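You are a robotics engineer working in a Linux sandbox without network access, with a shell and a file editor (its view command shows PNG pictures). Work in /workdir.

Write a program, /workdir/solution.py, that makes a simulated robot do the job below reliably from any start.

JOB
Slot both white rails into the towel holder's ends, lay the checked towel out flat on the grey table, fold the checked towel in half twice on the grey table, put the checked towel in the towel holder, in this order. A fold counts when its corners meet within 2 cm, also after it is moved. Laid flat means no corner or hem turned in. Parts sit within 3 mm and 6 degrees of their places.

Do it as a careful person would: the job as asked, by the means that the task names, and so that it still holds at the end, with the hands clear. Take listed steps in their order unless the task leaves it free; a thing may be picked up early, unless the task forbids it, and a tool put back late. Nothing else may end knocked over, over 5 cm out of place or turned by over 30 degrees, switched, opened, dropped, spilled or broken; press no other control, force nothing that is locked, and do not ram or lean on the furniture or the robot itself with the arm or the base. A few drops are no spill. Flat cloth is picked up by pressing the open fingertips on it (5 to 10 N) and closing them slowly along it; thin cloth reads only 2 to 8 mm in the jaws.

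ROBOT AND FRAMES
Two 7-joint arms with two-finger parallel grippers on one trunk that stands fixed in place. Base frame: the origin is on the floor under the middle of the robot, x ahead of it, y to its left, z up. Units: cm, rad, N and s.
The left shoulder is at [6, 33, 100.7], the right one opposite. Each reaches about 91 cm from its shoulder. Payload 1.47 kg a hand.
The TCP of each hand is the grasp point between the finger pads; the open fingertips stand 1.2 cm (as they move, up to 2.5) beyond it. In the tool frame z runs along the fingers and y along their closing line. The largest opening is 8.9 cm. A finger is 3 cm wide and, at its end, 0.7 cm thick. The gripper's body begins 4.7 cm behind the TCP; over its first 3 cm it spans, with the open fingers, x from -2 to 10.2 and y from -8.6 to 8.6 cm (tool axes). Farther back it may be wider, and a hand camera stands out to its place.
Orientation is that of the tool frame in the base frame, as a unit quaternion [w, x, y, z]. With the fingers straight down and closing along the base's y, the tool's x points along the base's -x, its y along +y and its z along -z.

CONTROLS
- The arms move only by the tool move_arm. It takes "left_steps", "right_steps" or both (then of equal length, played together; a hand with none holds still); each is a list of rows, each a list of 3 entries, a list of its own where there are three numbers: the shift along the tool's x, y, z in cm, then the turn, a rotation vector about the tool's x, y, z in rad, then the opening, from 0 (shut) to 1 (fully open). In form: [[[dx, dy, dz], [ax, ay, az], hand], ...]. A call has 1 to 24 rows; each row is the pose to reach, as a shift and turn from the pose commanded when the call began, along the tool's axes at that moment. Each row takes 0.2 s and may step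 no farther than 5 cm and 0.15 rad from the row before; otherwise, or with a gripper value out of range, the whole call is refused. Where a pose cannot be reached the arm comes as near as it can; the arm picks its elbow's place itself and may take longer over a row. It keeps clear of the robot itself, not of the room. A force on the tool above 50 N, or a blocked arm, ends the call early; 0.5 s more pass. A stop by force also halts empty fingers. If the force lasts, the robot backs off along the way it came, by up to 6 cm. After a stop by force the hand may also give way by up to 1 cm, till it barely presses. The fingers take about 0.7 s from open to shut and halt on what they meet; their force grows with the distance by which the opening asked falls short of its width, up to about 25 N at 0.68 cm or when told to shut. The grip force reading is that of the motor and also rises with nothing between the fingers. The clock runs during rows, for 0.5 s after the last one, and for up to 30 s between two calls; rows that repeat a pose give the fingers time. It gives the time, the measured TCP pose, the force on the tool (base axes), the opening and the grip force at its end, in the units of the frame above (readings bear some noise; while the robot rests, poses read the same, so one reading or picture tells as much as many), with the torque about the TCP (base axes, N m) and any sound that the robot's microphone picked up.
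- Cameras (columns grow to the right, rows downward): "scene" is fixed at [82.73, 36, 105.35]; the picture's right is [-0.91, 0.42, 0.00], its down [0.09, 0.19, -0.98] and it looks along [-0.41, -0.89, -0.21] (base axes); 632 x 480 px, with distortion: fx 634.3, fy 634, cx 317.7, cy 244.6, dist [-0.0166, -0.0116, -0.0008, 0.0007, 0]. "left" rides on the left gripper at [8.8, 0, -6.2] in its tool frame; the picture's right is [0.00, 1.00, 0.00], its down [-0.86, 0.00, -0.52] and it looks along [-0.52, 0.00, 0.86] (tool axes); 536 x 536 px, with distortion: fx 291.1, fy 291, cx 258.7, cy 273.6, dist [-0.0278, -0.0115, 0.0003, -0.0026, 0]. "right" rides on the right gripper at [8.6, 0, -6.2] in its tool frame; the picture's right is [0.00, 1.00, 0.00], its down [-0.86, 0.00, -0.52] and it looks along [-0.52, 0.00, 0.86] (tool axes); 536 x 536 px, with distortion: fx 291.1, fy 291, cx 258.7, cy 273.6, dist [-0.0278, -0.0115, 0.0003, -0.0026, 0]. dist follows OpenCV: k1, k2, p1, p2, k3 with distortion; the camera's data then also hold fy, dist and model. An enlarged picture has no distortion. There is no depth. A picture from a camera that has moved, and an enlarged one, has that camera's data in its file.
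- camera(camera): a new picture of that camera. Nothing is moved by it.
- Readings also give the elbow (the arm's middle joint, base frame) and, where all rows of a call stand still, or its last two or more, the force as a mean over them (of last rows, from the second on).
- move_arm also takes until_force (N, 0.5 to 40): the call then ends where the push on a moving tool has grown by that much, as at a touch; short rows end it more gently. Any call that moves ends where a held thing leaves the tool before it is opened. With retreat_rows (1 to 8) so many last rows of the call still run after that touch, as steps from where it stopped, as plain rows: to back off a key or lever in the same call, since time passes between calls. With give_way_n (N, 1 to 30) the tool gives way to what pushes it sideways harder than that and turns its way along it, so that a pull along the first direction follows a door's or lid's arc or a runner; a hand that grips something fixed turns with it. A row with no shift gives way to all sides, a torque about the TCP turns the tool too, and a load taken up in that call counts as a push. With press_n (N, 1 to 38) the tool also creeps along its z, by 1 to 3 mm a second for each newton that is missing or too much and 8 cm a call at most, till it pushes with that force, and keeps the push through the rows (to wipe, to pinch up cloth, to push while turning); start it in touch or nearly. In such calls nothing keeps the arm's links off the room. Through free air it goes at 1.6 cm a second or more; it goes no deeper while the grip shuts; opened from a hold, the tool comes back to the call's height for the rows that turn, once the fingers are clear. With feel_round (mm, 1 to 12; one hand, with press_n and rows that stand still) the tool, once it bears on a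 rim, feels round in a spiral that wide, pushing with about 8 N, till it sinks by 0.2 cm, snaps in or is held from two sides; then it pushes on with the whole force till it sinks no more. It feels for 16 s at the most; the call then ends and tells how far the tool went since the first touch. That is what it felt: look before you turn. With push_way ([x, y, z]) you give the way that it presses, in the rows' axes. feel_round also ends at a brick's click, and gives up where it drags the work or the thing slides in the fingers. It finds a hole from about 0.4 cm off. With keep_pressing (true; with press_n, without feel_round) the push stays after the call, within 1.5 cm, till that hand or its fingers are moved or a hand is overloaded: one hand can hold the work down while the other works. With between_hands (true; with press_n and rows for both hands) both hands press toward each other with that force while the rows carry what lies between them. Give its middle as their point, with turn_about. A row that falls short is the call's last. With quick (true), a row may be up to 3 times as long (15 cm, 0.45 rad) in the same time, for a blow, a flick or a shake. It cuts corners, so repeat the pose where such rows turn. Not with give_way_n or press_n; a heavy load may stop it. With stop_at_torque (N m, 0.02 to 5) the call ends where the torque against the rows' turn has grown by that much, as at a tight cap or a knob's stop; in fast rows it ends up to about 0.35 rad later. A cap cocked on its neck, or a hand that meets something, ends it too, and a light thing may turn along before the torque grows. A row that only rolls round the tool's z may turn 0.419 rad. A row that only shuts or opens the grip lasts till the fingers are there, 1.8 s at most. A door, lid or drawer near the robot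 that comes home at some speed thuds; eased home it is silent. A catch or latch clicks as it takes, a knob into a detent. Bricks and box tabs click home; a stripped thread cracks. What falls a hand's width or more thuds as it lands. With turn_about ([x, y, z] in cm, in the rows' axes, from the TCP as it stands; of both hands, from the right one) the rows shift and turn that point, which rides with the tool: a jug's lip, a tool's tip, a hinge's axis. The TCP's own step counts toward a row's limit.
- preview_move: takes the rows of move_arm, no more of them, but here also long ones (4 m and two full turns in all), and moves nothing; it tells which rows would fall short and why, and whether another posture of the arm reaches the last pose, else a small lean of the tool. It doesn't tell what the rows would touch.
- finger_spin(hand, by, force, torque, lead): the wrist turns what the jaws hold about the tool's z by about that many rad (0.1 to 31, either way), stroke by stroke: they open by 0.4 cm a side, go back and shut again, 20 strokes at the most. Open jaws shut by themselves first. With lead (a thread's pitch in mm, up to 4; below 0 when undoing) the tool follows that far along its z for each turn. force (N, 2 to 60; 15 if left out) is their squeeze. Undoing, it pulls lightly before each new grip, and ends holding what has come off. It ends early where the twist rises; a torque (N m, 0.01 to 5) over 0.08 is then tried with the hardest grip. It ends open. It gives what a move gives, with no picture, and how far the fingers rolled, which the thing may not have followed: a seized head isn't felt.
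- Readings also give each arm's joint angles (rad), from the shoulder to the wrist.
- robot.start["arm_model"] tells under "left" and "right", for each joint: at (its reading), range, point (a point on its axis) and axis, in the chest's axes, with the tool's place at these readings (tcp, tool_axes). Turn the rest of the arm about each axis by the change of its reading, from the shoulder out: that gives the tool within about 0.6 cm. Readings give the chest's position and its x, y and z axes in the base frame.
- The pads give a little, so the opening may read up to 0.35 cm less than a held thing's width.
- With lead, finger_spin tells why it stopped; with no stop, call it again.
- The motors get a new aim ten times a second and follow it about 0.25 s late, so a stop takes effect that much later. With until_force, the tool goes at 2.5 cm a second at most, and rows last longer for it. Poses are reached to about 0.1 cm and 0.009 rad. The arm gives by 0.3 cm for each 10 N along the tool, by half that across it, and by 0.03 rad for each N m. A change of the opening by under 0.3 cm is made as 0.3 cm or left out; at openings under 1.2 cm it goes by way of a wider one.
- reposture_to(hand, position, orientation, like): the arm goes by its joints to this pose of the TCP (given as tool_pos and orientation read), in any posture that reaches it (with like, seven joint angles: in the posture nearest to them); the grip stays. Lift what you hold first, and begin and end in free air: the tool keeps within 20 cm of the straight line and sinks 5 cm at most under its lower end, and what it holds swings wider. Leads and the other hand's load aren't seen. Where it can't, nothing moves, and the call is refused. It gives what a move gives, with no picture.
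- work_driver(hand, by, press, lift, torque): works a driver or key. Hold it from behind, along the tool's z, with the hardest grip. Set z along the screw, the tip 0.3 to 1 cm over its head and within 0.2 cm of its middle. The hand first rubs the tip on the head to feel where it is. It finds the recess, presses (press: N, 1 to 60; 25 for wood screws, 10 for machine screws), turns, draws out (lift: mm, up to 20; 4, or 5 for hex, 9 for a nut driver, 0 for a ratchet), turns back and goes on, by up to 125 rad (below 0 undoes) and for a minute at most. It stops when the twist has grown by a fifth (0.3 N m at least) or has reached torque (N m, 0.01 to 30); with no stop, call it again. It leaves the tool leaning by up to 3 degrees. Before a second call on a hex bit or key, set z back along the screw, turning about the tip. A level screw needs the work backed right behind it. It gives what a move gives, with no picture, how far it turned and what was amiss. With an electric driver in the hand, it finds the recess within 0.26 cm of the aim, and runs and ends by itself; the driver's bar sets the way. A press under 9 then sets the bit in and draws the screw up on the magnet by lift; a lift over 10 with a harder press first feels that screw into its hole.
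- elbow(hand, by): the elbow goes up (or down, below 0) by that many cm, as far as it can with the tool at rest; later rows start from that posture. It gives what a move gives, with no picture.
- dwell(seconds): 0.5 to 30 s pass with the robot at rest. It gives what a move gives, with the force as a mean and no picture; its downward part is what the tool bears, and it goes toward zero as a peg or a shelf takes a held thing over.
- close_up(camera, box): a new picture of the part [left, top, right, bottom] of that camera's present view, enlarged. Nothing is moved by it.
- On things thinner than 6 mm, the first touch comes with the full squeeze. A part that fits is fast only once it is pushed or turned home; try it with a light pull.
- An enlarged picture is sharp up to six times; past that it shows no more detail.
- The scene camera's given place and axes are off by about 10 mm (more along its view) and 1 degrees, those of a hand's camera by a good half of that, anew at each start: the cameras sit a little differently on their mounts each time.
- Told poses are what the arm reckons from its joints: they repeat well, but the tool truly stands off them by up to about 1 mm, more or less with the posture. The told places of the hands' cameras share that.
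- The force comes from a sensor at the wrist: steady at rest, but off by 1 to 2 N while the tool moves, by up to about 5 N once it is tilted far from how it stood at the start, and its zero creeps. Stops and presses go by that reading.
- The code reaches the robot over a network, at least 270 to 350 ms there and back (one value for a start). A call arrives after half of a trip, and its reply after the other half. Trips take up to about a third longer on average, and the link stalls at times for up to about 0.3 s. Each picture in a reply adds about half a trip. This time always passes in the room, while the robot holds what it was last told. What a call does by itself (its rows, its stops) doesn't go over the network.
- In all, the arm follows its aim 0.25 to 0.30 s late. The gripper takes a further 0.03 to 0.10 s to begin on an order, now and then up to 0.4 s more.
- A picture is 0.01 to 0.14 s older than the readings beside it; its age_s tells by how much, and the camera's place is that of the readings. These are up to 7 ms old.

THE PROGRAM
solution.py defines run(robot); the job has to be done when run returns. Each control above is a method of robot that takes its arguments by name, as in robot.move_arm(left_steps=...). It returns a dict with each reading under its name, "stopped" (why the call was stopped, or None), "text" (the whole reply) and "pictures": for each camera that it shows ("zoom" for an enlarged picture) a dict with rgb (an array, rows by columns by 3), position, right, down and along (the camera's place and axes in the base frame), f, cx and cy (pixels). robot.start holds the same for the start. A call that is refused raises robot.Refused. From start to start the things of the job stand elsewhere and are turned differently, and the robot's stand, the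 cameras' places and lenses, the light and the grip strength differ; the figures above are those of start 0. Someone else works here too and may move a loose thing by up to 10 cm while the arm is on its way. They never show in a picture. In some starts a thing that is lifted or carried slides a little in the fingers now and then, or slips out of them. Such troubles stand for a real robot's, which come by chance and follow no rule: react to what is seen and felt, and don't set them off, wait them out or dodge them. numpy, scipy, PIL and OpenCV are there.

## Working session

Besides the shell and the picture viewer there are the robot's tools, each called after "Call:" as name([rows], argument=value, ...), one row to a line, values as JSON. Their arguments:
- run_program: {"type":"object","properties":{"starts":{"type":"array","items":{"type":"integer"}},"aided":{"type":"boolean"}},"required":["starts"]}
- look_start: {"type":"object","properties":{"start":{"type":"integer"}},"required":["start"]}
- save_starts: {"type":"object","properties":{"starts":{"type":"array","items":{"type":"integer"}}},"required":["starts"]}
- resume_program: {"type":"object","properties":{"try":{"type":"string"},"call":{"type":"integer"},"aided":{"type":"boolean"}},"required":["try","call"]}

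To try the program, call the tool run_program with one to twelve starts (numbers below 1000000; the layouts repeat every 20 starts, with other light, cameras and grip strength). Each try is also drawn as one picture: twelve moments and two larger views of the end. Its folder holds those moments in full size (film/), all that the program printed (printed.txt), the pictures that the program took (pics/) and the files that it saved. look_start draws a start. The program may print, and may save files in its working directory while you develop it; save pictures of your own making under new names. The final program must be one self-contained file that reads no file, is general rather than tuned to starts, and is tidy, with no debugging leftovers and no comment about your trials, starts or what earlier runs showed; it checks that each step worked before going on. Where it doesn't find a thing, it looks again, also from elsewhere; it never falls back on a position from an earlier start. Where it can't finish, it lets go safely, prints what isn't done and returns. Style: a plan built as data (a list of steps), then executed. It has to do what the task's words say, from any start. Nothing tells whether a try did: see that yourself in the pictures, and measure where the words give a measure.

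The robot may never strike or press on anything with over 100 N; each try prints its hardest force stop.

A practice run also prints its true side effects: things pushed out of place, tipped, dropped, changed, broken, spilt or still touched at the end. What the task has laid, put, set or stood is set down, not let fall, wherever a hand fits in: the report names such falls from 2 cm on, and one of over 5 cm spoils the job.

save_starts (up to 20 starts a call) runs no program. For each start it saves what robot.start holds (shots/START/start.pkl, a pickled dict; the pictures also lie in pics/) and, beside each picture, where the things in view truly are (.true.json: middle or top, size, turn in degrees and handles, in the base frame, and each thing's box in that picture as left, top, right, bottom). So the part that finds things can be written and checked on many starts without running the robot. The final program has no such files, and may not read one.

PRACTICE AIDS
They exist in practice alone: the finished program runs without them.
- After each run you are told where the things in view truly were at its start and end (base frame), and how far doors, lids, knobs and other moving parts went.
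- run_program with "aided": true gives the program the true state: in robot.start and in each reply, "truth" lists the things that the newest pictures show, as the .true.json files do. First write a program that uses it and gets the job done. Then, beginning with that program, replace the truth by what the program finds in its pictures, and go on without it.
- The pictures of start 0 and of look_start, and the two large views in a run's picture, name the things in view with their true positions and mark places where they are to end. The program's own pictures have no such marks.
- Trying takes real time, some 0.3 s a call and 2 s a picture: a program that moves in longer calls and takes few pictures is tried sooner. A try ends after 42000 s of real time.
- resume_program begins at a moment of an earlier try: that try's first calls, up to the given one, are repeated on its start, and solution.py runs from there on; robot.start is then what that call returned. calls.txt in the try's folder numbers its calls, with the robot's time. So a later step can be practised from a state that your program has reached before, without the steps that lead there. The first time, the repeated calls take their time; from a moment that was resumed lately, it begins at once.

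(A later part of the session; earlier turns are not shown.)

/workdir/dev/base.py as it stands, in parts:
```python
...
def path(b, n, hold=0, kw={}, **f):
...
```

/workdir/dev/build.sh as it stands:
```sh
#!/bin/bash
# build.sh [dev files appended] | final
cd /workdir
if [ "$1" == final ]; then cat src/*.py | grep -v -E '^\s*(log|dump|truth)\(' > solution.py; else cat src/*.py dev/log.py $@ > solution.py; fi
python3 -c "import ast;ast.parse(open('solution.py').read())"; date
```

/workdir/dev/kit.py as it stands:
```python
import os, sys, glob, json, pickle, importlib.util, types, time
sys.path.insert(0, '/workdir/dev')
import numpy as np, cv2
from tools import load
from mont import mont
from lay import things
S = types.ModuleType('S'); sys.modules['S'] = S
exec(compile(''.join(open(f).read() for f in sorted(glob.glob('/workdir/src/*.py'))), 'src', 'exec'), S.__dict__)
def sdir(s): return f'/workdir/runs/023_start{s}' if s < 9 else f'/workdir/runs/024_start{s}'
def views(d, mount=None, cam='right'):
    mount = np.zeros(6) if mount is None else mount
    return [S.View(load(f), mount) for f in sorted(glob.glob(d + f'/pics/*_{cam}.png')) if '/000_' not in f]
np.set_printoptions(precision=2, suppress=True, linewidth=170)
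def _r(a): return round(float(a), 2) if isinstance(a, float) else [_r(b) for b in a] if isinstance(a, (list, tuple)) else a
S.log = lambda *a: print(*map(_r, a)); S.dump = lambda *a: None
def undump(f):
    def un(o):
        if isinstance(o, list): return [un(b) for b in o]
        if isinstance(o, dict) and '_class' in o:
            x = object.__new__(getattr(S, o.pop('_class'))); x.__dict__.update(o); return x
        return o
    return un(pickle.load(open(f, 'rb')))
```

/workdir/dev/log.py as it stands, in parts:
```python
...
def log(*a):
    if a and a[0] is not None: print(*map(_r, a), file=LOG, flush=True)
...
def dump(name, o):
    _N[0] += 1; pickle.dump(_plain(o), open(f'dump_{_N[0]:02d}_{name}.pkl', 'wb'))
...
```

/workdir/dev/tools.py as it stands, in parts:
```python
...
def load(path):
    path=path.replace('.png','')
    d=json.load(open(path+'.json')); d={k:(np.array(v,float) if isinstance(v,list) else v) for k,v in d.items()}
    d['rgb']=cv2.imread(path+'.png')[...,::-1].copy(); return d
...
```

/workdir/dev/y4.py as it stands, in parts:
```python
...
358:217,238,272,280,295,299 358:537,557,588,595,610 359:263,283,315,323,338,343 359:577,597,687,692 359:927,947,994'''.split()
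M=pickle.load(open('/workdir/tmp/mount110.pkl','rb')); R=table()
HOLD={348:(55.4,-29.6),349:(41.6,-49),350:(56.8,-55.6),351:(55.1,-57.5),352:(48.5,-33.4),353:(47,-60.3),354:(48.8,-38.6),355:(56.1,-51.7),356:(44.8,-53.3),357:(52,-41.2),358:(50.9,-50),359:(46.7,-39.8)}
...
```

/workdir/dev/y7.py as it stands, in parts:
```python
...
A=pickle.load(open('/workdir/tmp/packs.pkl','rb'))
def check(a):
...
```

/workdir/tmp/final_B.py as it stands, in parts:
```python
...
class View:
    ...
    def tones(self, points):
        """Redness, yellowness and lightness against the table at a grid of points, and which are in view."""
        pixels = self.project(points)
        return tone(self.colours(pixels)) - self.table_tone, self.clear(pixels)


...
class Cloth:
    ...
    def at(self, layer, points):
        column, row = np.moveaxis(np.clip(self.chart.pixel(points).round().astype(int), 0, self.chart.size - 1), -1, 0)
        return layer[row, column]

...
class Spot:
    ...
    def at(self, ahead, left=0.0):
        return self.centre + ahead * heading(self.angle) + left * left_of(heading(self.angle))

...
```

```bash
cd /workdir; cd dev; cat > y9.py <<'EOF'
import pickle, numpy as np, itertools
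Q=pickle.load(open('/workdir/tmp/locs.pkl','rb'))
def sp(q,a,b,c):
    q=q+np.array([[0,0,0],[0,a,0],[b,a+c,0],[b,c,0]]); return np.linalg.norm(q[:,:,None]-q[:,None],axis=3).max((1,2))
q3=np.array([r['q'] for r in Q if r['kind']=='c3' and r['true']<3.5 and r['q'][1,0]>0]); q2=np.array([r['q'] for r in Q if r['kind']=='c2' and r['true']<3.5 and r['q'][1,0]>0])
print(len(q3),len(q2))
for a,b,c in itertools.product((0,.4,.6,.8),(0,.2,.4),(0,-.3)):
    s,t=sp(q3,a,b,c),sp(q2,a,b,c); print(a,b,c,'c3 mean %.2f >2: %d >1.8: %d soft %.2f | c2 mean %.2f >2 %d'%(s.mean(),(s>2).sum(),(s>1.8).sum(),(1/(1+np.exp(-(s-2)/.15))).mean(),t.mean(),(t>2).sum()))
EOF
python3 y9.py
```

```text
36 34
0 0 0 c3 mean 1.83 >2: 12 >1.8: 16 soft 0.35 | c2 mean 1.57 >2 5
0 0 -0.3 c3 mean 1.74 >2: 9 >1.8: 15 soft 0.30 | c2 mean 1.49 >2 3
0 0.2 0 c3 mean 1.77 >2: 10 >1.8: 17 soft 0.31 | c2 mean 1.46 >2 5
0 0.2 -0.3 c3 mean 1.74 >2: 7 >1.8: 14 soft 0.29 | c2 mean 1.39 >2 4
0 0.4 0 c3 mean 1.80 >2: 8 >1.8: 15 soft 0.32 | c2 mean 1.40 >2 4
0 0.4 -0.3 c3 mean 1.80 >2: 10 >1.8: 14 soft 0.32 | c2 mean 1.37 >2 4
0.4 0 0 c3 mean 1.68 >2: 9 >1.8: 12 soft 0.27 | c2 mean 1.46 >2 3
0.4 0 -0.3 c3 mean 1.61 >2: 7 >1.8: 11 soft 0.24 | c2 mean 1.44 >2 2
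0.4 0.2 0 c3 mean 1.67 >2: 8 >1.8: 12 soft 0.26 | c2 mean 1.38 >2 3
0.4 0.2 -0.3 c3 mean 1.62 >2: 8 >1.8: 10 soft 0.24 | c2 mean 1.35 >2 4
0.4 0.4 0 c3 mean 1.73 >2: 8 >1.8: 13 soft 0.28 | c2 mean 1.40 >2 4
0.4 0.4 -0.3 c3 mean 1.69 >2: 8 >1.8: 12 soft 0.26 | c2 mean 1.35 >2 4
0.6 0 0 c3 mean 1.66 >2: 9 >1.8: 12 soft 0.27 | c2 mean 1.47 >2 3
0.6 0 -0.3 c3 mean 1.60 >2: 7 >1.8: 11 soft 0.23 | c2 mean 1.47 >2 2
0.6 0.2 0 c3 mean 1.67 >2: 8 >1.8: 11 soft 0.26 | c2 mean 1.43 >2 4
0.6 0.2 -0.3 c3 mean 1.60 >2: 7 >1.8: 9 soft 0.23 | c2 mean 1.40 >2 3
0.6 0.4 0 c3 mean 1.75 >2: 9 >1.8: 12 soft 0.28 | c2 mean 1.46 >2 4
0.6 0.4 -0.3 c3 mean 1.68 >2: 7 >1.8: 11 soft 0.25 | c2 mean 1.40 >2 4
0.8 0 0 c3 mean 1.68 >2: 10 >1.8: 12 soft 0.26 | c2 mean 1.53 >2 3
0.8 0 -0.3 c3 mean 1.61 >2: 7 >1.8: 12 soft 0.22 | c2 mean 1.53 >2 2
0.8 0.2 0 c3 mean 1.71 >2: 9 >1.8: 11 soft 0.27 | c2 mean 1.52 >2 4
0.8 0.2 -0.3 c3 mean 1.63 >2: 7 >1.8: 10 soft 0.23 | c2 mean 1.48 >2 4
0.8 0.4 0 c3 mean 1.79 >2: 10 >1.8: 12 soft 0.30 | c2 mean 1.56 >2 4
0.8 0.4 -0.3 c3 mean 1.70 >2: 7 >1.8: 11 soft 0.25 | c2 mean 1.49 >2 4
```

```bash
cd /workdir/dev; cat > y10.py <<'EOF'
import pickle, numpy as np, glob, re, os
Q=pickle.load(open('/workdir/tmp/locs.pkl','rb')); out=[]
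for r in Q:
    if r['kind']!='c3': continue
    f=f"/workdir/runs/{r['run']}/log.txt"; bend=None; w=''
    if os.path.exists(f):
        L=open(f).read().splitlines(); l=[x for x in L if x.startswith('route')][-1]; bend=float(l.split(']')[1].split()[1]); w=[x.split()[-1] for x in L if x.startswith('scoop [')]
    b=[x for x in Q if x['run']==r['run'] and x['kind']=='sl']
    out.append((9 if bend is None else bend,r['run'],int(r['run'][-3:])%20,r['true'],w,'  '.join('(%4.1f %4.1f)'%tuple(x[:2]) for x in (r['q']-(b[-1]['q'] if b else np.array([[0,0,0],[.67,-.55,0],[.49,0,0],[-.63,.1,0]])))[1:]),'' if b else '*'))
for o in sorted(out): print(*o)
EOF
python3 y10.py; cd ..; bash dev/build.sh dev/h32.py; cd dev; timeout 400 python3 mock.py $(cat all.txt) 2>&1 | grep -E "lane|route" | paste - - | cut -c1-170; cd ..; bash dev/build.sh final
```

```text
-1.05 102_start330 10 2.7 ['0.84'] (-0.4  0.2)  (-0.1  0.2)  ( 0.6  1.9) 
-1.05 111_start370 10 1.9 ['0.92'] (-0.1  0.4)  ( 0.1 -0.0)  (-0.5  0.8) 
-0.75 094_start319 19 4.4 ['0.24', '0.99'] (-1.2  3.1)  (-1.1  2.7)  (-1.7  3.3) 
-0.75 105_start339 19 2.0 ['0.79'] ( 0.1  0.3)  ( 0.3 -0.1)  (-0.2  0.6) 
-0.35 102_start327 7 2.0 ['0.84'] (-0.1  0.3)  (-0.2  0.1)  (-0.4  0.9) 
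-0.35 105_start347 7 1.8 ['1.24', '0.76'] ( 0.0  0.2)  ( 0.3 -0.1)  ( 0.2  0.2) 
-0.35 111_start367 7 1.4 ['1.16'] (-0.2  0.5)  ( 0.1  0.2)  (-0.1  0.6) 
-0.05 105_start343 3 1.5 ['0.75'] ( 0.0  0.1)  ( 0.2 -0.2)  ( 0.1  0.6) 
0.0 091_start303 3 1.4 ['0.92'] (-0.2  0.6)  ( 0.1  0.2)  (-0.1  0.8) 
0.0 091_start306 6 1.4 ['0.77'] ( 0.1  0.6)  ( 0.2  0.2)  (-0.2  1.0) 
0.0 094_start313 13 3.1 ['0.84'] (-0.2  0.7)  (-0.0  0.4)  ( 0.1  0.8) 
0.0 094_start314 14 1.5 ['0.7'] ( 0.1  0.5)  ( 0.4 -0.1)  ( 0.3  0.6) 
0.0 094_start322 2 5.9 ['1.2', '0.76'] (-0.4  1.3)  (-1.0  1.3)  (-1.1  2.0) 
0.0 094_start323 3 2.8 ['0.76'] (-0.4  0.7)  (-0.2  0.3)  (-0.9  2.3) 
0.0 102_start334 14 2.2 ['0.69'] (-0.1  0.4)  ( 0.0  0.7)  (-0.1  1.0) 
0.0 105_start342 2 2.0 ['0.86'] ( 0.0  0.0)  ( 0.2 -0.3)  (-0.5  0.9) 
0.0 111_start366 6 1.1 ['1.27', '0.85'] (-0.2 -0.0)  ( 0.1 -0.4)  ( 0.1  0.2) 
0.0 111_start366 6 1.4 ['1.27', '0.85'] ( 0.1 -0.3)  ( 0.5 -0.7)  ( 0.3 -0.0) 
0.2 094_start318 18 5.3 ['1.15', '0.77'] (-0.3 -0.2)  (-0.0 -0.4)  (-0.5  1.6) 
0.45 094_start316 16 1.4 ['0.89'] ( 0.2  0.1)  ( 0.1 -0.3)  ( 0.1  0.6) 
0.45 105_start336 16 1.2 ['0.84'] (-0.2  0.0)  ( 0.4 -0.3)  ( 0.7  0.4) *
0.75 094_start321 1 13.3 ['0.92'] (-9.3 -9.5)  (-1.1  1.0)  ( 0.3 -0.2) 
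0.8 105_start341 1 2.1 ['0.76'] ( 0.1  0.1)  ( 0.2 -0.3)  ( 0.4  0.5) 
0.85 094_start312 12 1.4 ['0.63', '0.8'] (-0.1 -0.0)  ( 1.8  1.6)  ( 0.2 -0.3) 
0.85 094_start312 12 7.4 ['0.63', '0.8'] ( 1.9 -1.8)  ( 9.3  2.5)  ( 6.5  1.1) 
0.95 094_start315 15 3.7 ['0.48'] ( 0.4  0.3)  ( 2.3 -2.4)  ( 2.5 -2.2) 
0.95 102_start324 4 3.3 ['0.68'] (-0.2  0.3)  (-1.0  1.4)  (-1.6  1.7) 
0.95 105_start344 4 1.1 ['0.88'] (-0.0  0.3)  ( 0.2  0.1)  ( 0.4  0.8) 
1.05 105_start345 5 1.4 ['0.84'] ( 0.1  0.2)  ( 0.2  0.1)  ( 0.3  0.4) 
1.1 091_start300 0 1.6 ['0.84'] ( 0.0  0.7)  ( 0.2  0.5)  ( 0.6  0.8) 
1.1 094_start320 0 2.8 ['0.68'] ( 0.6  0.1)  ( 0.3 -0.0)  ( 0.5  0.1) 
1.15 094_start317 17 1.4 ['0.71'] ( 0.2  0.1)  ( 0.3 -0.4)  ( 0.3  0.0) 
1.2 102_start332 12 2.5 ['0.77'] (-0.2  0.3)  (-0.3  0.6)  (-0.6  0.8) 
1.35 091_start311 11 1.7 ['0.72'] ( 0.3  0.1)  ( 0.8 -0.4)  ( 0.6  0.1) 
9 112_start372 12 1.7  ( 0.4  0.1)  ( 0.7 -0.3)  ( 0.8 -0.1) *
9 112_start373 13 1.6  ( 0.7 -0.2)  ( 0.4 -0.5)  ( 1.2  0.3) *
9 112_start374 14 4.3  ( 0.6  2.0)  (-0.2  3.0)  ( 0.4  3.4) *
9 112_start375 15 1.2  (-0.2  0.4)  ( 0.0  0.0)  ( 0.4  0.5) *
9 112_start376 16 1.1  ( 0.0  0.6)  ( 0.1 -0.0)  ( 0.6  0.5) *
9 112_start378 18 2.2  ( 0.2  0.1)  ( 0.4 -0.1)  (-0.3  0.8) *
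9 112_start379 19 2.9  (-0.6 -1.3)  ( 0.0  0.2)  (-0.2  0.8) *
9 112_start381 1 1.1  ( 0.2  0.1)  ( 0.0 -0.6)  ( 0.6 -0.3) *
9 112_start382 2 2.2  (-0.2  0.7)  ( 0.1  0.4)  (-0.1  1.4) *
9 112_start383 3 1.3  (-0.2 -0.0)  ( 0.2 -0.4)  ( 0.6  0.4) *
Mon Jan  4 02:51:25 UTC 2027
059_start200 lane [ 58.   -10.17] 4 edge 29.0	   route -3 1.1 [ 77.77 -28.4 ] cost 3.8 room 4.242640687119285
059_start201 lane [ 49.   -16.36] 4 edge 19.0	   route -12 0.8 [ 76.29 -41.66] cost 2.0 room 0.5
059_start202 lane [ 53.   -11.76] -4 edge 24.0	   route 88 0.0 [ 41.96 -17.25] cost 0.0 room 3.5
059_start203 lane [49.   -7.75] -4 edge 19.0	   route 102 0.0 [ 42.37 -15.49] cost 0.0 room 4.0
056_start164 lane [51.   -2.59] 12 edge 19.5	   route -16 0.95 [ 76.82 -32.04] cost 2.8 room 0.5
057_start185 lane [57.   -9.37] -4 edge 29.0	   route -7 1.05 [ 77.33 -21.02] cost 3.4 room 4.242640687119285
059_start206 lane [47.   -5.52] -4 edge 19.0	   route 71 0.0 [ 58.39 -14.29] cost 0.0 room 3.640054944640259
059_start207 lane [61.   -7.14] -4 edge 34.0	   route 127 -0.35 [ 45.6  -14.71] cost 0.4 room 0.5
059_start208 lane [63.    6.48] -12 edge 34.0	   route 143 -0.85 [44.4   5.65] cost 2.2 room 2.0
059_start209 lane [49.   -7.16] -4 edge 19.0	   route 66 0.0 [ 54.98 -18.95] cost 0.0 room 3.8078865529319543
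057_start190 lane [ 52.  -13.2] 0 edge 24.0	   route 168 -1.05 [ 35.96 -25.79] cost 3.3 room 1.0
059_start211 lane [ 58.   -19.48] 4 edge 29.0	   route -2 1.3 [ 77.1  -31.39] cost 5.2 room 4.0
057_start192 lane [57.    3.47] 0 edge 29.0	   route 11 0.85 [73.73 -6.95] cost 2.2 room 3.905124837953327
059_start213 lane [ 45.   -23.31] -4 edge 19.0	   route 81 0.0 [ 52.39 -27.75] cost 0.0 room 4.0
059_start214 lane [54.    3.38] 0 edge 24.0	   route 71 0.0 [59.42 -7.49] cost 0.0 room 3.5355339059327378
057_start195 lane [53.   -9.62] 0 edge 24.0	   route 16 0.95 [ 76.89 -21.57] cost 3.0 room 4.0
056_start177 lane [48.   -7.36] 0 edge 19.0	   route 0 1.15 [ 76.13 -15.6 ] cost 4.2 room 4.031128874149275
053_start158 lane [54.   -8.82] 4 edge 24.0	   route 31 0.1 [ 78.57 -30.09] cost 0.1 room 3.0
057_start199 lane [54.    1.57] 0 edge 24.0	   route 140 -0.75 [35.13 -4.33] cost 1.7 room 2.0
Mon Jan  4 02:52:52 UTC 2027
```

```bash
cd /workdir/dev; sed -e "s/^SEQ='''.*/SEQ='''380:172,196,229,236,252 380:464,484,520 380:817,838 379:679,700,738,745,759 377:917,938 374:285,307 374:613,634 374:772,793/" -e '/^351:781/d' -e "s/^358:217.*/374:940,961,990,997,1014 373:314,336,367 373:452,477 373:626,652,691 378:173,194,229,236,254 382:189,212,245,252,267'''.split()/" -e "s/mount110/mount112/; s/R=table()/R=table('112')/" -e "s/^HOLD=.*/HOLD={380:(51,-52.3),379:(47,-39.6),377:(52,-41),374:(48.7,-38.6),373:(49,-61.6),378:(51,-50),382:(44.4,-49.7)}/" y4.py > y4b.py; python3 y4b.py; RUN=112 python3 y2.py 17 5 400 380:252,520 379:759,967 374:997,1014 373:367,691 378:254 382:267
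```

```text
380 flat [47.4 33.3 47.5 33.2] stray 0.47 gaps [0.47 0.21 0.21 0.44] margins [0.32 5.41]
    196 H ok  spread 0.3 white 0.0 stray 0.6 dl 1.0 dw -0.5 ends -0.3 gaps [0.4 0.3 0.6 0.1]
    229 Q ok  spread 1.8 white 0.0 stray 0.5 dl -0.2 dw 0.8 ends -0.9 gaps [0.2 0.2 0.1 0.5] beyond 0.1 beside 0.5 lag 1.0
    236 Q ok  spread 1.4 white 0.0 stray 0.6 dl -0.4 dw 0.7 ends -0.7 gaps [0.2 0.2 0.  0.6] beyond 0.0 beside 0.4 lag 0.7
    252 S BAD spread 2.6 white 0.0 stray 1.2 dl 0.1 dw 1.2 ends -2.0 gaps [0.5 0.5 0.4 0.9] beyond 0.4 beside 0.6 lag 1.5
380 flat [47.2 33.8 46.8 32.8] stray 0.72 gaps [0.05 0.72 0.45 0.71] margins [4.82 5.51]
    484 H ok  spread 0.7 white 0.0 stray 0.8 dl 1.0 dw -0.5 ends 0.3 gaps [0.1 0.8 0.2 0. ]
    520 Q BAD spread 2.6 white 0.5 stray 0.5 dl -0.3 dw 1.4 ends -1.4 gaps [0.1 0.  0.1 0.1] beyond 0.9 beside 2.1 lag 0.0
380 flat [47.3 33.8 47.4 33. ] stray 0.55 gaps [0.36 0.24 0.55 0.48] margins [5.21 3.93]
    838 H BAD spread 0.3 white 0.0 stray 1.3 dl 0.9 dw -0.4 ends 0.1 gaps [0.2 0.5 0.2 1.3]
379 flat [46.7 33.7 47.4 32.4] stray 0.73 gaps [0.22 0.73 0.58 0.58] margins [0.17 4.92]
    700 H ok  spread 0.4 white 0.0 stray 0.6 dl 0.5 dw -0.6 ends -0.2 gaps [0.6 0.5 0.1 0.2]
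    738 Q ok  spread 1.5 white 0.0 stray 0.9 dl -0.3 dw 1.0 ends -0.7 gaps [0.1 0.1 0.1 0.9] beyond 0.4 beside 1.2 lag 0.0
    745 Q ok  spread 1.5 white 0.0 stray 0.9 dl -0.4 dw 1.0 ends 0.7 gaps [0.1 0.9 0.2 0.1] beyond 0.4 beside 1.2 lag 0.0
    759 S BAD spread 3.0 white 0.1 stray 1.6 dl 0.6 dw 1.4 ends 1.9 gaps [0.5 1.6 0.5 0.9] beyond 1.4 beside 0.4 lag 1.4
377 flat [47.3 33.1 46.9 33.3] stray 0.95 gaps [0.19 0.02 0.35 0.83] margins [5.91 4.57]
    938 H BAD spread 0.4 white 0.0 stray 1.0 dl 0.8 dw -0.7 ends 0.1 gaps [1.  0.5 0.1 0.1]
374 flat [47.4 33.7 47.1 33.2] stray 0.48 gaps [0.32 0.48 0.15 0.33] margins [5.07 5.21]
    307 H BAD spread 0.7 white 0.0 stray 1.2 dl 0.6 dw -0.4 ends -0.5 gaps [0.5 1.2 0.3 0.2]
374 flat [46.9 33.1 47.  33.5] stray 0.41 gaps [0.26 0.21 0.4  0.17] margins [0.12 4.42]
    634 H ok  spread 0.6 white 0.0 stray 0.5 dl 0.6 dw 0.0 ends -0.2 gaps [0.4 0.5 0.1 0.1]
374 flat [47.3 33.4 47.5 33.3] stray 0.60 gaps [0.23 0.6  0.28 0.51] margins [5.46 5.31]
    793 H ok  spread 0.3 white 0.0 stray 0.5 dl 0.9 dw -0.2 ends -0.0 gaps [0.4 0.4 0.3 0.1]
374 flat [47.1 33.1 47.1 33.3] stray 0.75 gaps [0.08 0.32 0.75 0.6 ] margins [0.22 4.57]
    961 H ok  spread 0.2 white 0.0 stray 0.4 dl 0.8 dw -0.6 ends 0.0 gaps [0.4 0.2 0.1 0.2]
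    990 Q ok  spread 1.3 white 0.3 stray 0.7 dl -0.0 dw 0.2 ends -0.5 gaps [0.5 0.2 0.1 0.7] beyond 0.2 beside 0.7 lag 0.4
    997 Q ok  spread 1.3 white 0.2 stray 0.6 dl 0.3 dw 0.1 ends -0.7 gaps [0.5 0.2 0.1 0.6] beyond 0.3 beside 0.6 lag 0.3
   1014 S BAD spread 3.6 white 0.5 stray 1.4 dl 0.9 dw 0.3 ends -1.0 gaps [0.7 0.2 0.8 1.4] beyond 2.7 beside 0.5 lag 1.1
373 flat [46.9 33.2 47.1 33. ] stray 0.80 gaps [0.07 0.4  0.8  0.16] margins [0.17 4.42]
    336 H ok  spread 0.4 white 0.0 stray 0.7 dl 0.9 dw -0.7 ends -0.3 gaps [0.1 0.2 0.2 0.2]
    367 Q BAD spread 2.9 white 0.0 stray 0.9 dl 0.6 dw 0.1 ends 0.8 gaps [0.4 0.9 0.8 0.4] beyond 1.2 beside 0.4 lag 1.4
373 flat [47.1 33.  47.5 33.4] stray 0.56 gaps [0.45 0.18 0.52 0.39] margins [5.41 5.31]
    477 H ok  spread 0.1 white 0.0 stray 0.4 dl 1.0 dw -0.3 ends -0.7 gaps [0.4 0.4 0.2 0.2]
373 flat [46.9 33.4 47.4 33. ] stray 0.68 gaps [0.12 0.36 0.68 0.47] margins [0.17 4.52]
    652 H ok  spread 0.5 white 0.0 stray 0.7 dl 0.8 dw 0.1 ends 0.5 gaps [0.1 0.2 0.6 0.2]
    691 Q BAD spread 2.3 white 1.9 stray 0.8 dl 0.1 dw 1.0 ends 0.9 gaps [0.  0.8 0.4 0.1] beyond 0.2 beside 1.9 lag 0.0
378 flat [47.  33.4 47.4 32.9] stray 0.61 gaps [0.61 0.47 0.16 0.16] margins [0.22 5.02]
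    194 H ok  spread 0.3 white 0.0 stray 0.4 dl 0.7 dw -0.4 ends -0.1 gaps [0.3 0.3 0.1 0.1]
    229 Q ok  spread 1.3 white 0.0 stray 0.7 dl -0.5 dw 0.9 ends -0.8 gaps [0.2 0.2 0.1 0.7] beyond 0.1 beside 0.9 lag 0.2
    236 Q ok  spread 1.3 white 0.0 stray 0.8 dl -0.6 dw 0.8 ends -0.8 gaps [0.3 0.2 0.1 0.8] beyond 0.2 beside 0.9 lag 0.1
    254 S ok  spread 2.0 white 0.0 stray 0.8 dl -0.2 dw 1.4 ends -1.9 gaps [0.4 0.2 0.3 0.6] beyond 0.2 beside 1.2 lag 0.6
382 flat [47.2 33.5 47.2 32.9] stray 0.46 gaps [0.34 0.37 0.28 0.32] margins [0.02 4.92]
    212 H ok  spread 0.5 white 0.0 stray 0.4 dl 0.6 dw -0.6 ends -0.1 gaps [0.2 0.3 0.2 0.2]
    245 Q ok  spread 1.3 white 0.0 stray 0.6 dl -0.1 dw 0.7 ends -0.6 gaps [0.2 0.1 0.1 0.6] beyond 0.4 beside 0.8 lag 0.0
    252 Q ok  spread 1.3 white 0.0 stray 0.5 dl -0.0 dw 0.7 ends -0.6 gaps [0.2 0.1 0.  0.5] beyond 0.4 beside 0.9 lag 0.0
    267 S ok  spread 1.9 white 0.0 stray 0.7 dl -0.5 dw 1.0 ends -1.1 gaps [0.2 0.7 0.1 0.7] beyond 0.8 beside 0.9 lag 0.4
```

View /workdir/tmp/m.png

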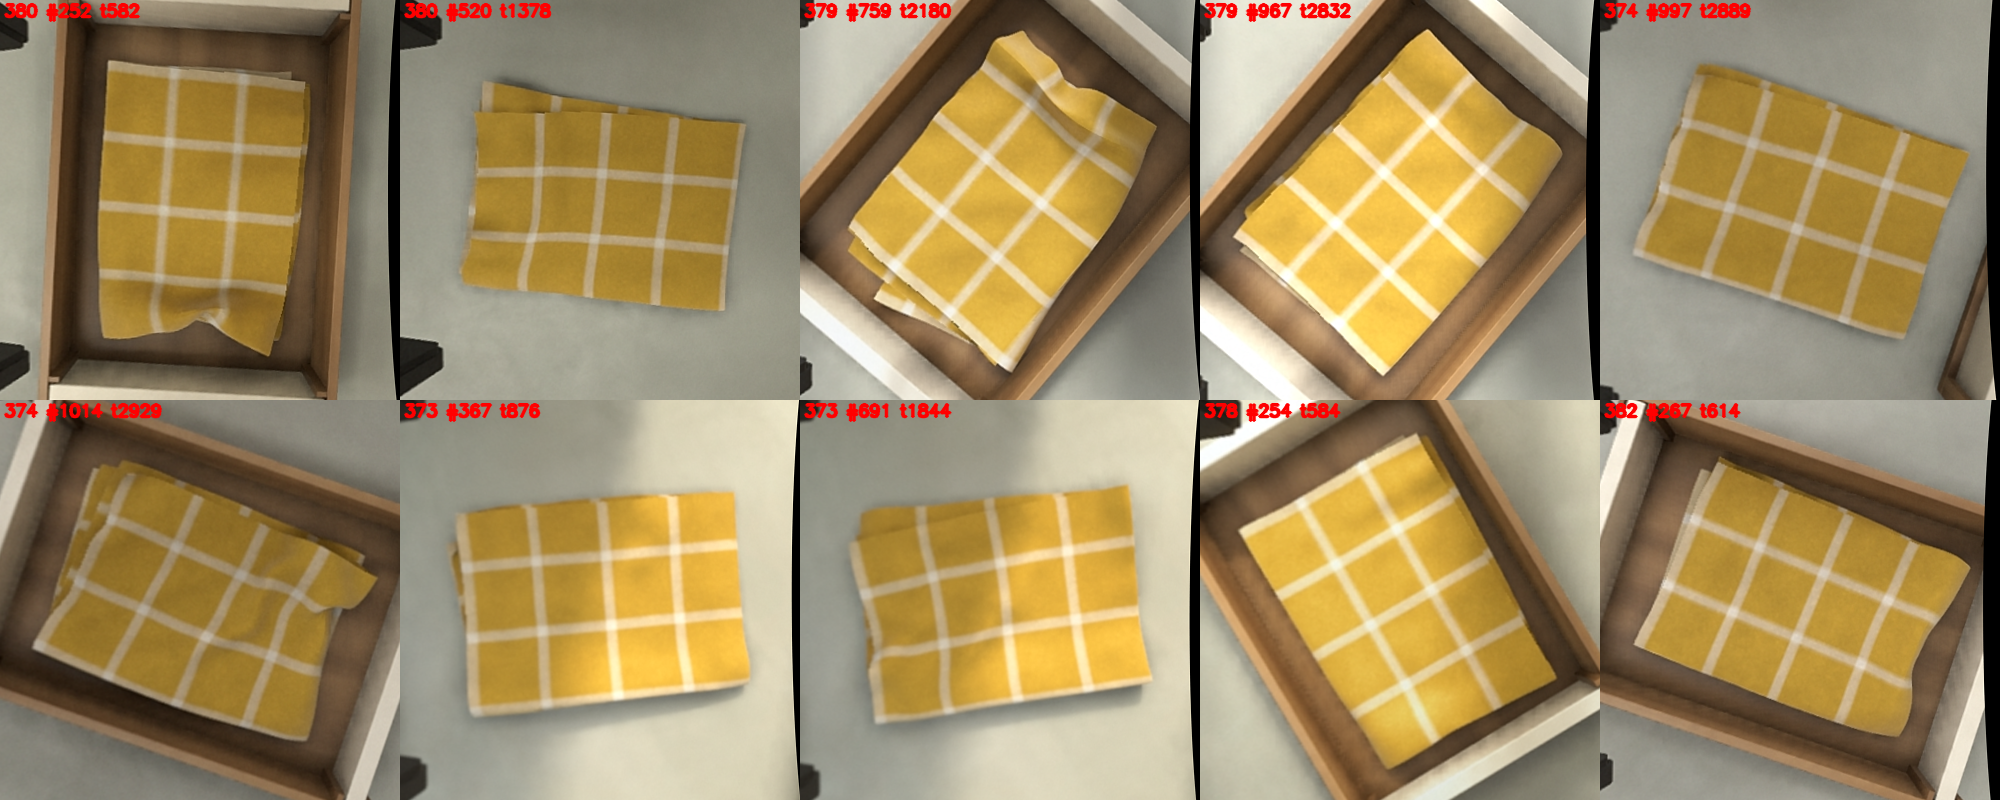

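```bash
cd /workdir/dev; cat > y11.py <<'EOF'
from y7 import *
def feat(k):
    a=A[k]; fo,ok,g,outline=check(a); top=fo.spreader.top_corner; cloth=fo.spreader.cloth
    out=np.arange(-0.3,2.2,0.1)
    grid=top.tip+np.stack(np.meshgrid(np.arange(2,4,0.15),-out),-1)@top.edges
    light=np.median(cloth.at(cloth.tones[...,2],grid),axis=1); drop=light[:-4]-light[4:]
    hit=out[2:-2][(drop>0.16)&(drop==S.ndimage.maximum_filter1d(drop,5))]
    across,along=((cloth.outline-top.tip)@np.linalg.inv(top.edges)).T
    side=(abs(along-2.5)<1.5)&(across<5); end=(abs(across-3)<1.2)&(along<5); opp=(across>10)&(abs(along-3.75)<2.25)
    if not(side.any() and end.any() and opp.any()) or 'proud' not in g: return None
    f=g['folded']
    return dict(k=k,run=a['run'],kind=a['kind'],true=a['true'],est=g['spread'][0],white=g['spread'][2],beyond=g['proud'][0],beside=g['proud'][1],lag=g['proud'][3],hem=hit.max() if len(hit) else -0.1,bs=-np.median(across[side]),be=-np.median(along[end]),w=np.median(across[opp]),drop=drop)
if __name__=='__main__':
    with mp.Pool(2) as P: F=[f for f in P.map(feat,range(len(A))) if f]
    pickle.dump(F,open('/workdir/tmp/feat.pkl','wb')); Q={r['k']:r for r in pickle.load(open('/workdir/tmp/locs.pkl','rb'))}
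    for f in sorted(F,key=lambda f:f['true']):
        if f['kind']=='c3' and f['true']<4: print(f['run'],f['true'],'est %.1f | beyond %.1f be %.1f hem %.1f | beside %.1f bs %.1f | w %.2f lag %.1f'%tuple(f[x] for x in 'est beyond be hem beside bs w lag'.split()),Q[f['k']]['q'][3],Q[f['k']]['q'][1])
EOF
python3 y11.py
```

```text
112_start376 1.1 est 1.5 | beyond 0.5 be 0.4 hem 0.3 | beside 1.1 bs 1.0 | w 16.26 lag 0.0 [-0.04  0.61 -0.8 ] [ 0.71  0.05 -0.3 ]
112_start381 1.1 est 1.4 | beyond 0.3 be 0.2 hem 0.3 | beside 1.1 bs 1.0 | w 16.40 lag 0.1 [-0.07 -0.21 -0.8 ] [ 0.88 -0.47 -0.3 ]
105_start344 1.1 est 1.4 | beyond 0.3 be 0.2 hem 0.3 | beside 0.9 bs 0.8 | w 16.46 lag 0.2 [-0.15  0.58 -0.7 ] [ 0.59 -0.26 -0.6 ]
111_start366 1.1 est 1.5 | beyond 0.4 be 0.4 hem 0.4 | beside 1.2 bs 1.1 | w 16.23 lag 0.0 [-0.2   0.25 -0.9 ] [ 0.62 -0.51 -0.7 ]
112_start375 1.2 est 1.6 | beyond 0.7 be 0.3 hem 0.1 | beside 0.7 bs 0.6 | w 16.51 lag 0.3 [-0.28  0.65 -0.5 ] [ 0.46 -0.18 -0.2 ]
105_start336 1.2 est 1.3 | beyond 0.5 be 0.4 hem 0.1 | beside 0.7 bs 0.5 | w 16.38 lag 0.1 [ 0.02  0.5  -0.8 ] [ 0.48 -0.51 -0.3 ]
112_start383 1.3 est 1.5 | beyond 0.3 be 0.2 hem 0.2 | beside 0.9 bs 0.7 | w 16.46 lag 0.2 [-0.01  0.51 -0.6 ] [ 0.5  -0.59 -0.1 ]
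091_start303 1.4 est 1.7 | beyond 0.2 be 0.1 hem 0.2 | beside 0.9 bs 0.8 | w 16.63 lag 0.6 [-0.49  0.87 -0.5 ] [ 0.61  0.02 -0.3 ]
091_start306 1.4 est 1.9 | beyond 0.4 be 0.3 hem 0.6 | beside 0.7 bs 0.6 | w 16.75 lag 0.8 [-0.49  0.99 -0.7 ] [ 0.54 -0.01 -0.4 ]
094_start312 1.4 est 1.8 | beyond 0.7 be 0.6 hem 1.4 | beside 1.4 bs 1.3 | w 15.83 lag 0.0 [ 0.12  0.07 -1.1 ] [-1.04  0.36 -0.4 ]
094_start316 1.4 est 1.4 | beyond 0.1 be 0.1 hem 0.1 | beside 1.1 bs 1.1 | w 16.20 lag 0.0 [-0.13  0.71 -0.7 ] [ 0.88 -0.27 -0.6 ]
094_start317 1.4 est 2.0 | beyond 0.5 be 0.4 hem 0.5 | beside 0.9 bs 0.8 | w 16.71 lag 0.7 [ 0.  0. -1.] [ 0.96 -0.47 -0.9 ]
105_start345 1.4 est 1.3 | beyond 0.2 be 0.2 hem 0.2 | beside 0.9 bs 0.9 | w 16.43 lag 0.2 [-0.37  0.45 -1.  ] [ 0.75 -0.3  -0.8 ]
111_start366 1.4 est 1.6 | beyond 0.4 be 0.4 hem 0.4 | beside 1.3 bs 1.3 | w 16.04 lag 0.0 [ 0.   0.  -0.9] [ 0.91 -0.74 -0.7 ]
111_start367 1.4 est 1.8 | beyond 0.4 be 0.4 hem 0.3 | beside 1.0 bs 0.9 | w 16.59 lag 0.5 [-0.54  0.62 -0.5 ] [ 0.66 -0.1  -0.2 ]
094_start314 1.5 est 1.6 | beyond 0.0 be -0.0 hem 0.0 | beside 1.2 bs 1.1 | w 16.49 lag 0.3 [-0.2   0.57 -0.5 ] [ 0.83 -0.24 -0.2 ]
105_start343 1.5 est 1.9 | beyond 0.2 be 0.2 hem 0.1 | beside 0.9 bs 0.8 | w 16.71 lag 0.7 [-0.51  0.33 -0.8 ] [ 0.57 -0.69 -0.5 ]
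112_start373 1.6 est 2.0 | beyond 0.4 be 0.3 hem 0.2 | beside 1.7 bs 1.5 | w 16.22 lag 0.0 [ 0.53  0.36 -1.  ] [ 1.34 -0.76 -0.2 ]
091_start300 1.6 est 1.6 | beyond 0.2 be 0.1 hem 0.2 | beside 0.9 bs 0.8 | w 16.58 lag 0.5 [ 0.1   0.82 -1.3 ] [ 0.62 -0.11 -0.9 ]
112_start372 1.7 est 1.8 | beyond 0.7 be 0.6 hem 0.6 | beside 1.4 bs 1.3 | w 16.01 lag 0.0 [ 0.2  -0.03 -1.2 ] [ 1.04 -0.47 -1.  ]
091_start311 1.7 est 1.7 | beyond 0.3 be 0.2 hem 0.2 | beside 1.4 bs 1.4 | w 16.25 lag 0.0 [-0.  -0.1 -1.3] [ 1.   -0.62 -1.2 ]
105_start347 1.8 est 1.5 | beyond 0.2 be 0.2 hem 1.7 | beside 1.1 bs 1.1 | w 16.45 lag 0.2 [-0.78  0.45 -0.5 ] [ 0.72 -0.53 -0.3 ]
111_start370 1.9 est 2.4 | beyond 1.0 be 0.3 hem 0.7 | beside 0.7 bs 0.6 | w 16.80 lag 0.9 [-0.99  0.97 -0.3 ] [ 0.63 -0.03 -0.1 ]
102_start327 2.0 est 2.1 | beyond 0.6 be 0.5 hem 0.3 | beside 0.9 bs 0.8 | w 16.69 lag 0.7 [-1.13  0.67 -0.5 ] [ 0.69 -0.24 -0.2 ]
105_start339 2.0 est 2.1 | beyond 0.4 be 0.4 hem 0.2 | beside 0.8 bs 0.8 | w 16.79 lag 0.9 [-1.02  0.7  -0.4 ] [ 0.62 -0.39 -0.2 ]
105_start342 2.0 est 2.1 | beyond 0.5 be 0.5 hem 0.9 | beside 0.7 bs 0.6 | w 16.82 lag 0.9 [-0.82  1.18 -0.2 ] [ 0.38 -0.38 -0.2 ]
105_start341 2.1 est 1.8 | beyond 0.4 be 0.4 hem 0.7 | beside 0.8 bs 0.8 | w 16.60 lag 0.5 [-0.61  1.18 -1.  ] [ 0.49 -0.28  0.  ]
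112_start378 2.2 est 2.0 | beyond 0.3 be 0.2 hem 0.3 | beside 1.2 bs 1.1 | w 16.68 lag 0.7 [-0.89  0.86 -1.1 ] [ 0.92 -0.41 -0.9 ]
112_start382 2.2 est 1.9 | beyond 0.8 be 0.7 hem 1.1 | beside 0.9 bs 0.8 | w 16.53 lag 0.4 [-0.73  1.53 -1.1 ] [0.5 0.1 0. ]
102_start334 2.2 est 2.5 | beyond 0.5 be 0.4 hem 0.6 | beside 1.2 bs 1.2 | w 16.85 lag 1.0 [-0.54  0.96 -1.1 ] [ 1.15 -0.36 -0.8 ]
102_start332 2.5 est 2.1 | beyond 0.4 be 0.4 hem 0.9 | beside 0.4 bs 0.3 | w 16.92 lag 1.1 [-1.93  0.82 -0.4 ] [ 0.21 -0.29 -0.4 ]
102_start330 2.7 est 2.7 | beyond 1.1 be 1.0 hem 1.0 | beside 1.2 bs 1.0 | w 16.72 lag 0.7 [-1.8   0.83 -0.2 ] [ 0.73  0.   -0.3 ]
094_start320 2.8 est 3.1 | beyond 0.3 be 0.2 hem 0.3 | beside 2.1 bs 1.9 | w 16.90 lag 1.1 [-0.1  0.  -1. ] [ 1.57 -0.93  0.  ]
094_start323 2.8 est 2.8 | beyond 1.7 be 1.6 hem 1.7 | beside 0.7 bs 0.6 | w 16.76 lag 0.8 [-1.47  2.33 -0.3 ] [ 0.34  0.25 -0.4 ]
112_start379 2.9 est 2.5 | beyond 0.7 be 0.6 hem 0.8 | beside 0.9 bs 0.8 | w 16.85 lag 1.0 [-0.82  0.88 -1.2 ] [ 0.07 -1.84 -1.4 ]
094_start313 3.1 est 2.7 | beyond 0.2 be 0.2 hem 0.2 | beside 2.0 bs 1.9 | w 16.76 lag 0.8 [-0.68  0.5  -0.9 ] [ 1.89 -1.12 -0.8 ]
102_start324 3.3 est 3.1 | beyond 1.8 be 1.6 hem 1.8 | beside 0.2 bs 0.1 | w 17.02 lag 1.3 [-2.3   2.11 -0.6 ] [ 0.22 -0.04 -0.5 ]
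094_start315 3.7 est 3.0 | beyond 2.5 be -2.6 hem 0.1 | beside 0.4 bs -1.7 | w 13.25 lag 0.0 [ 2.1  -2.22 -0.4 ] [ 1.17 -0.25 -0.1 ]
```

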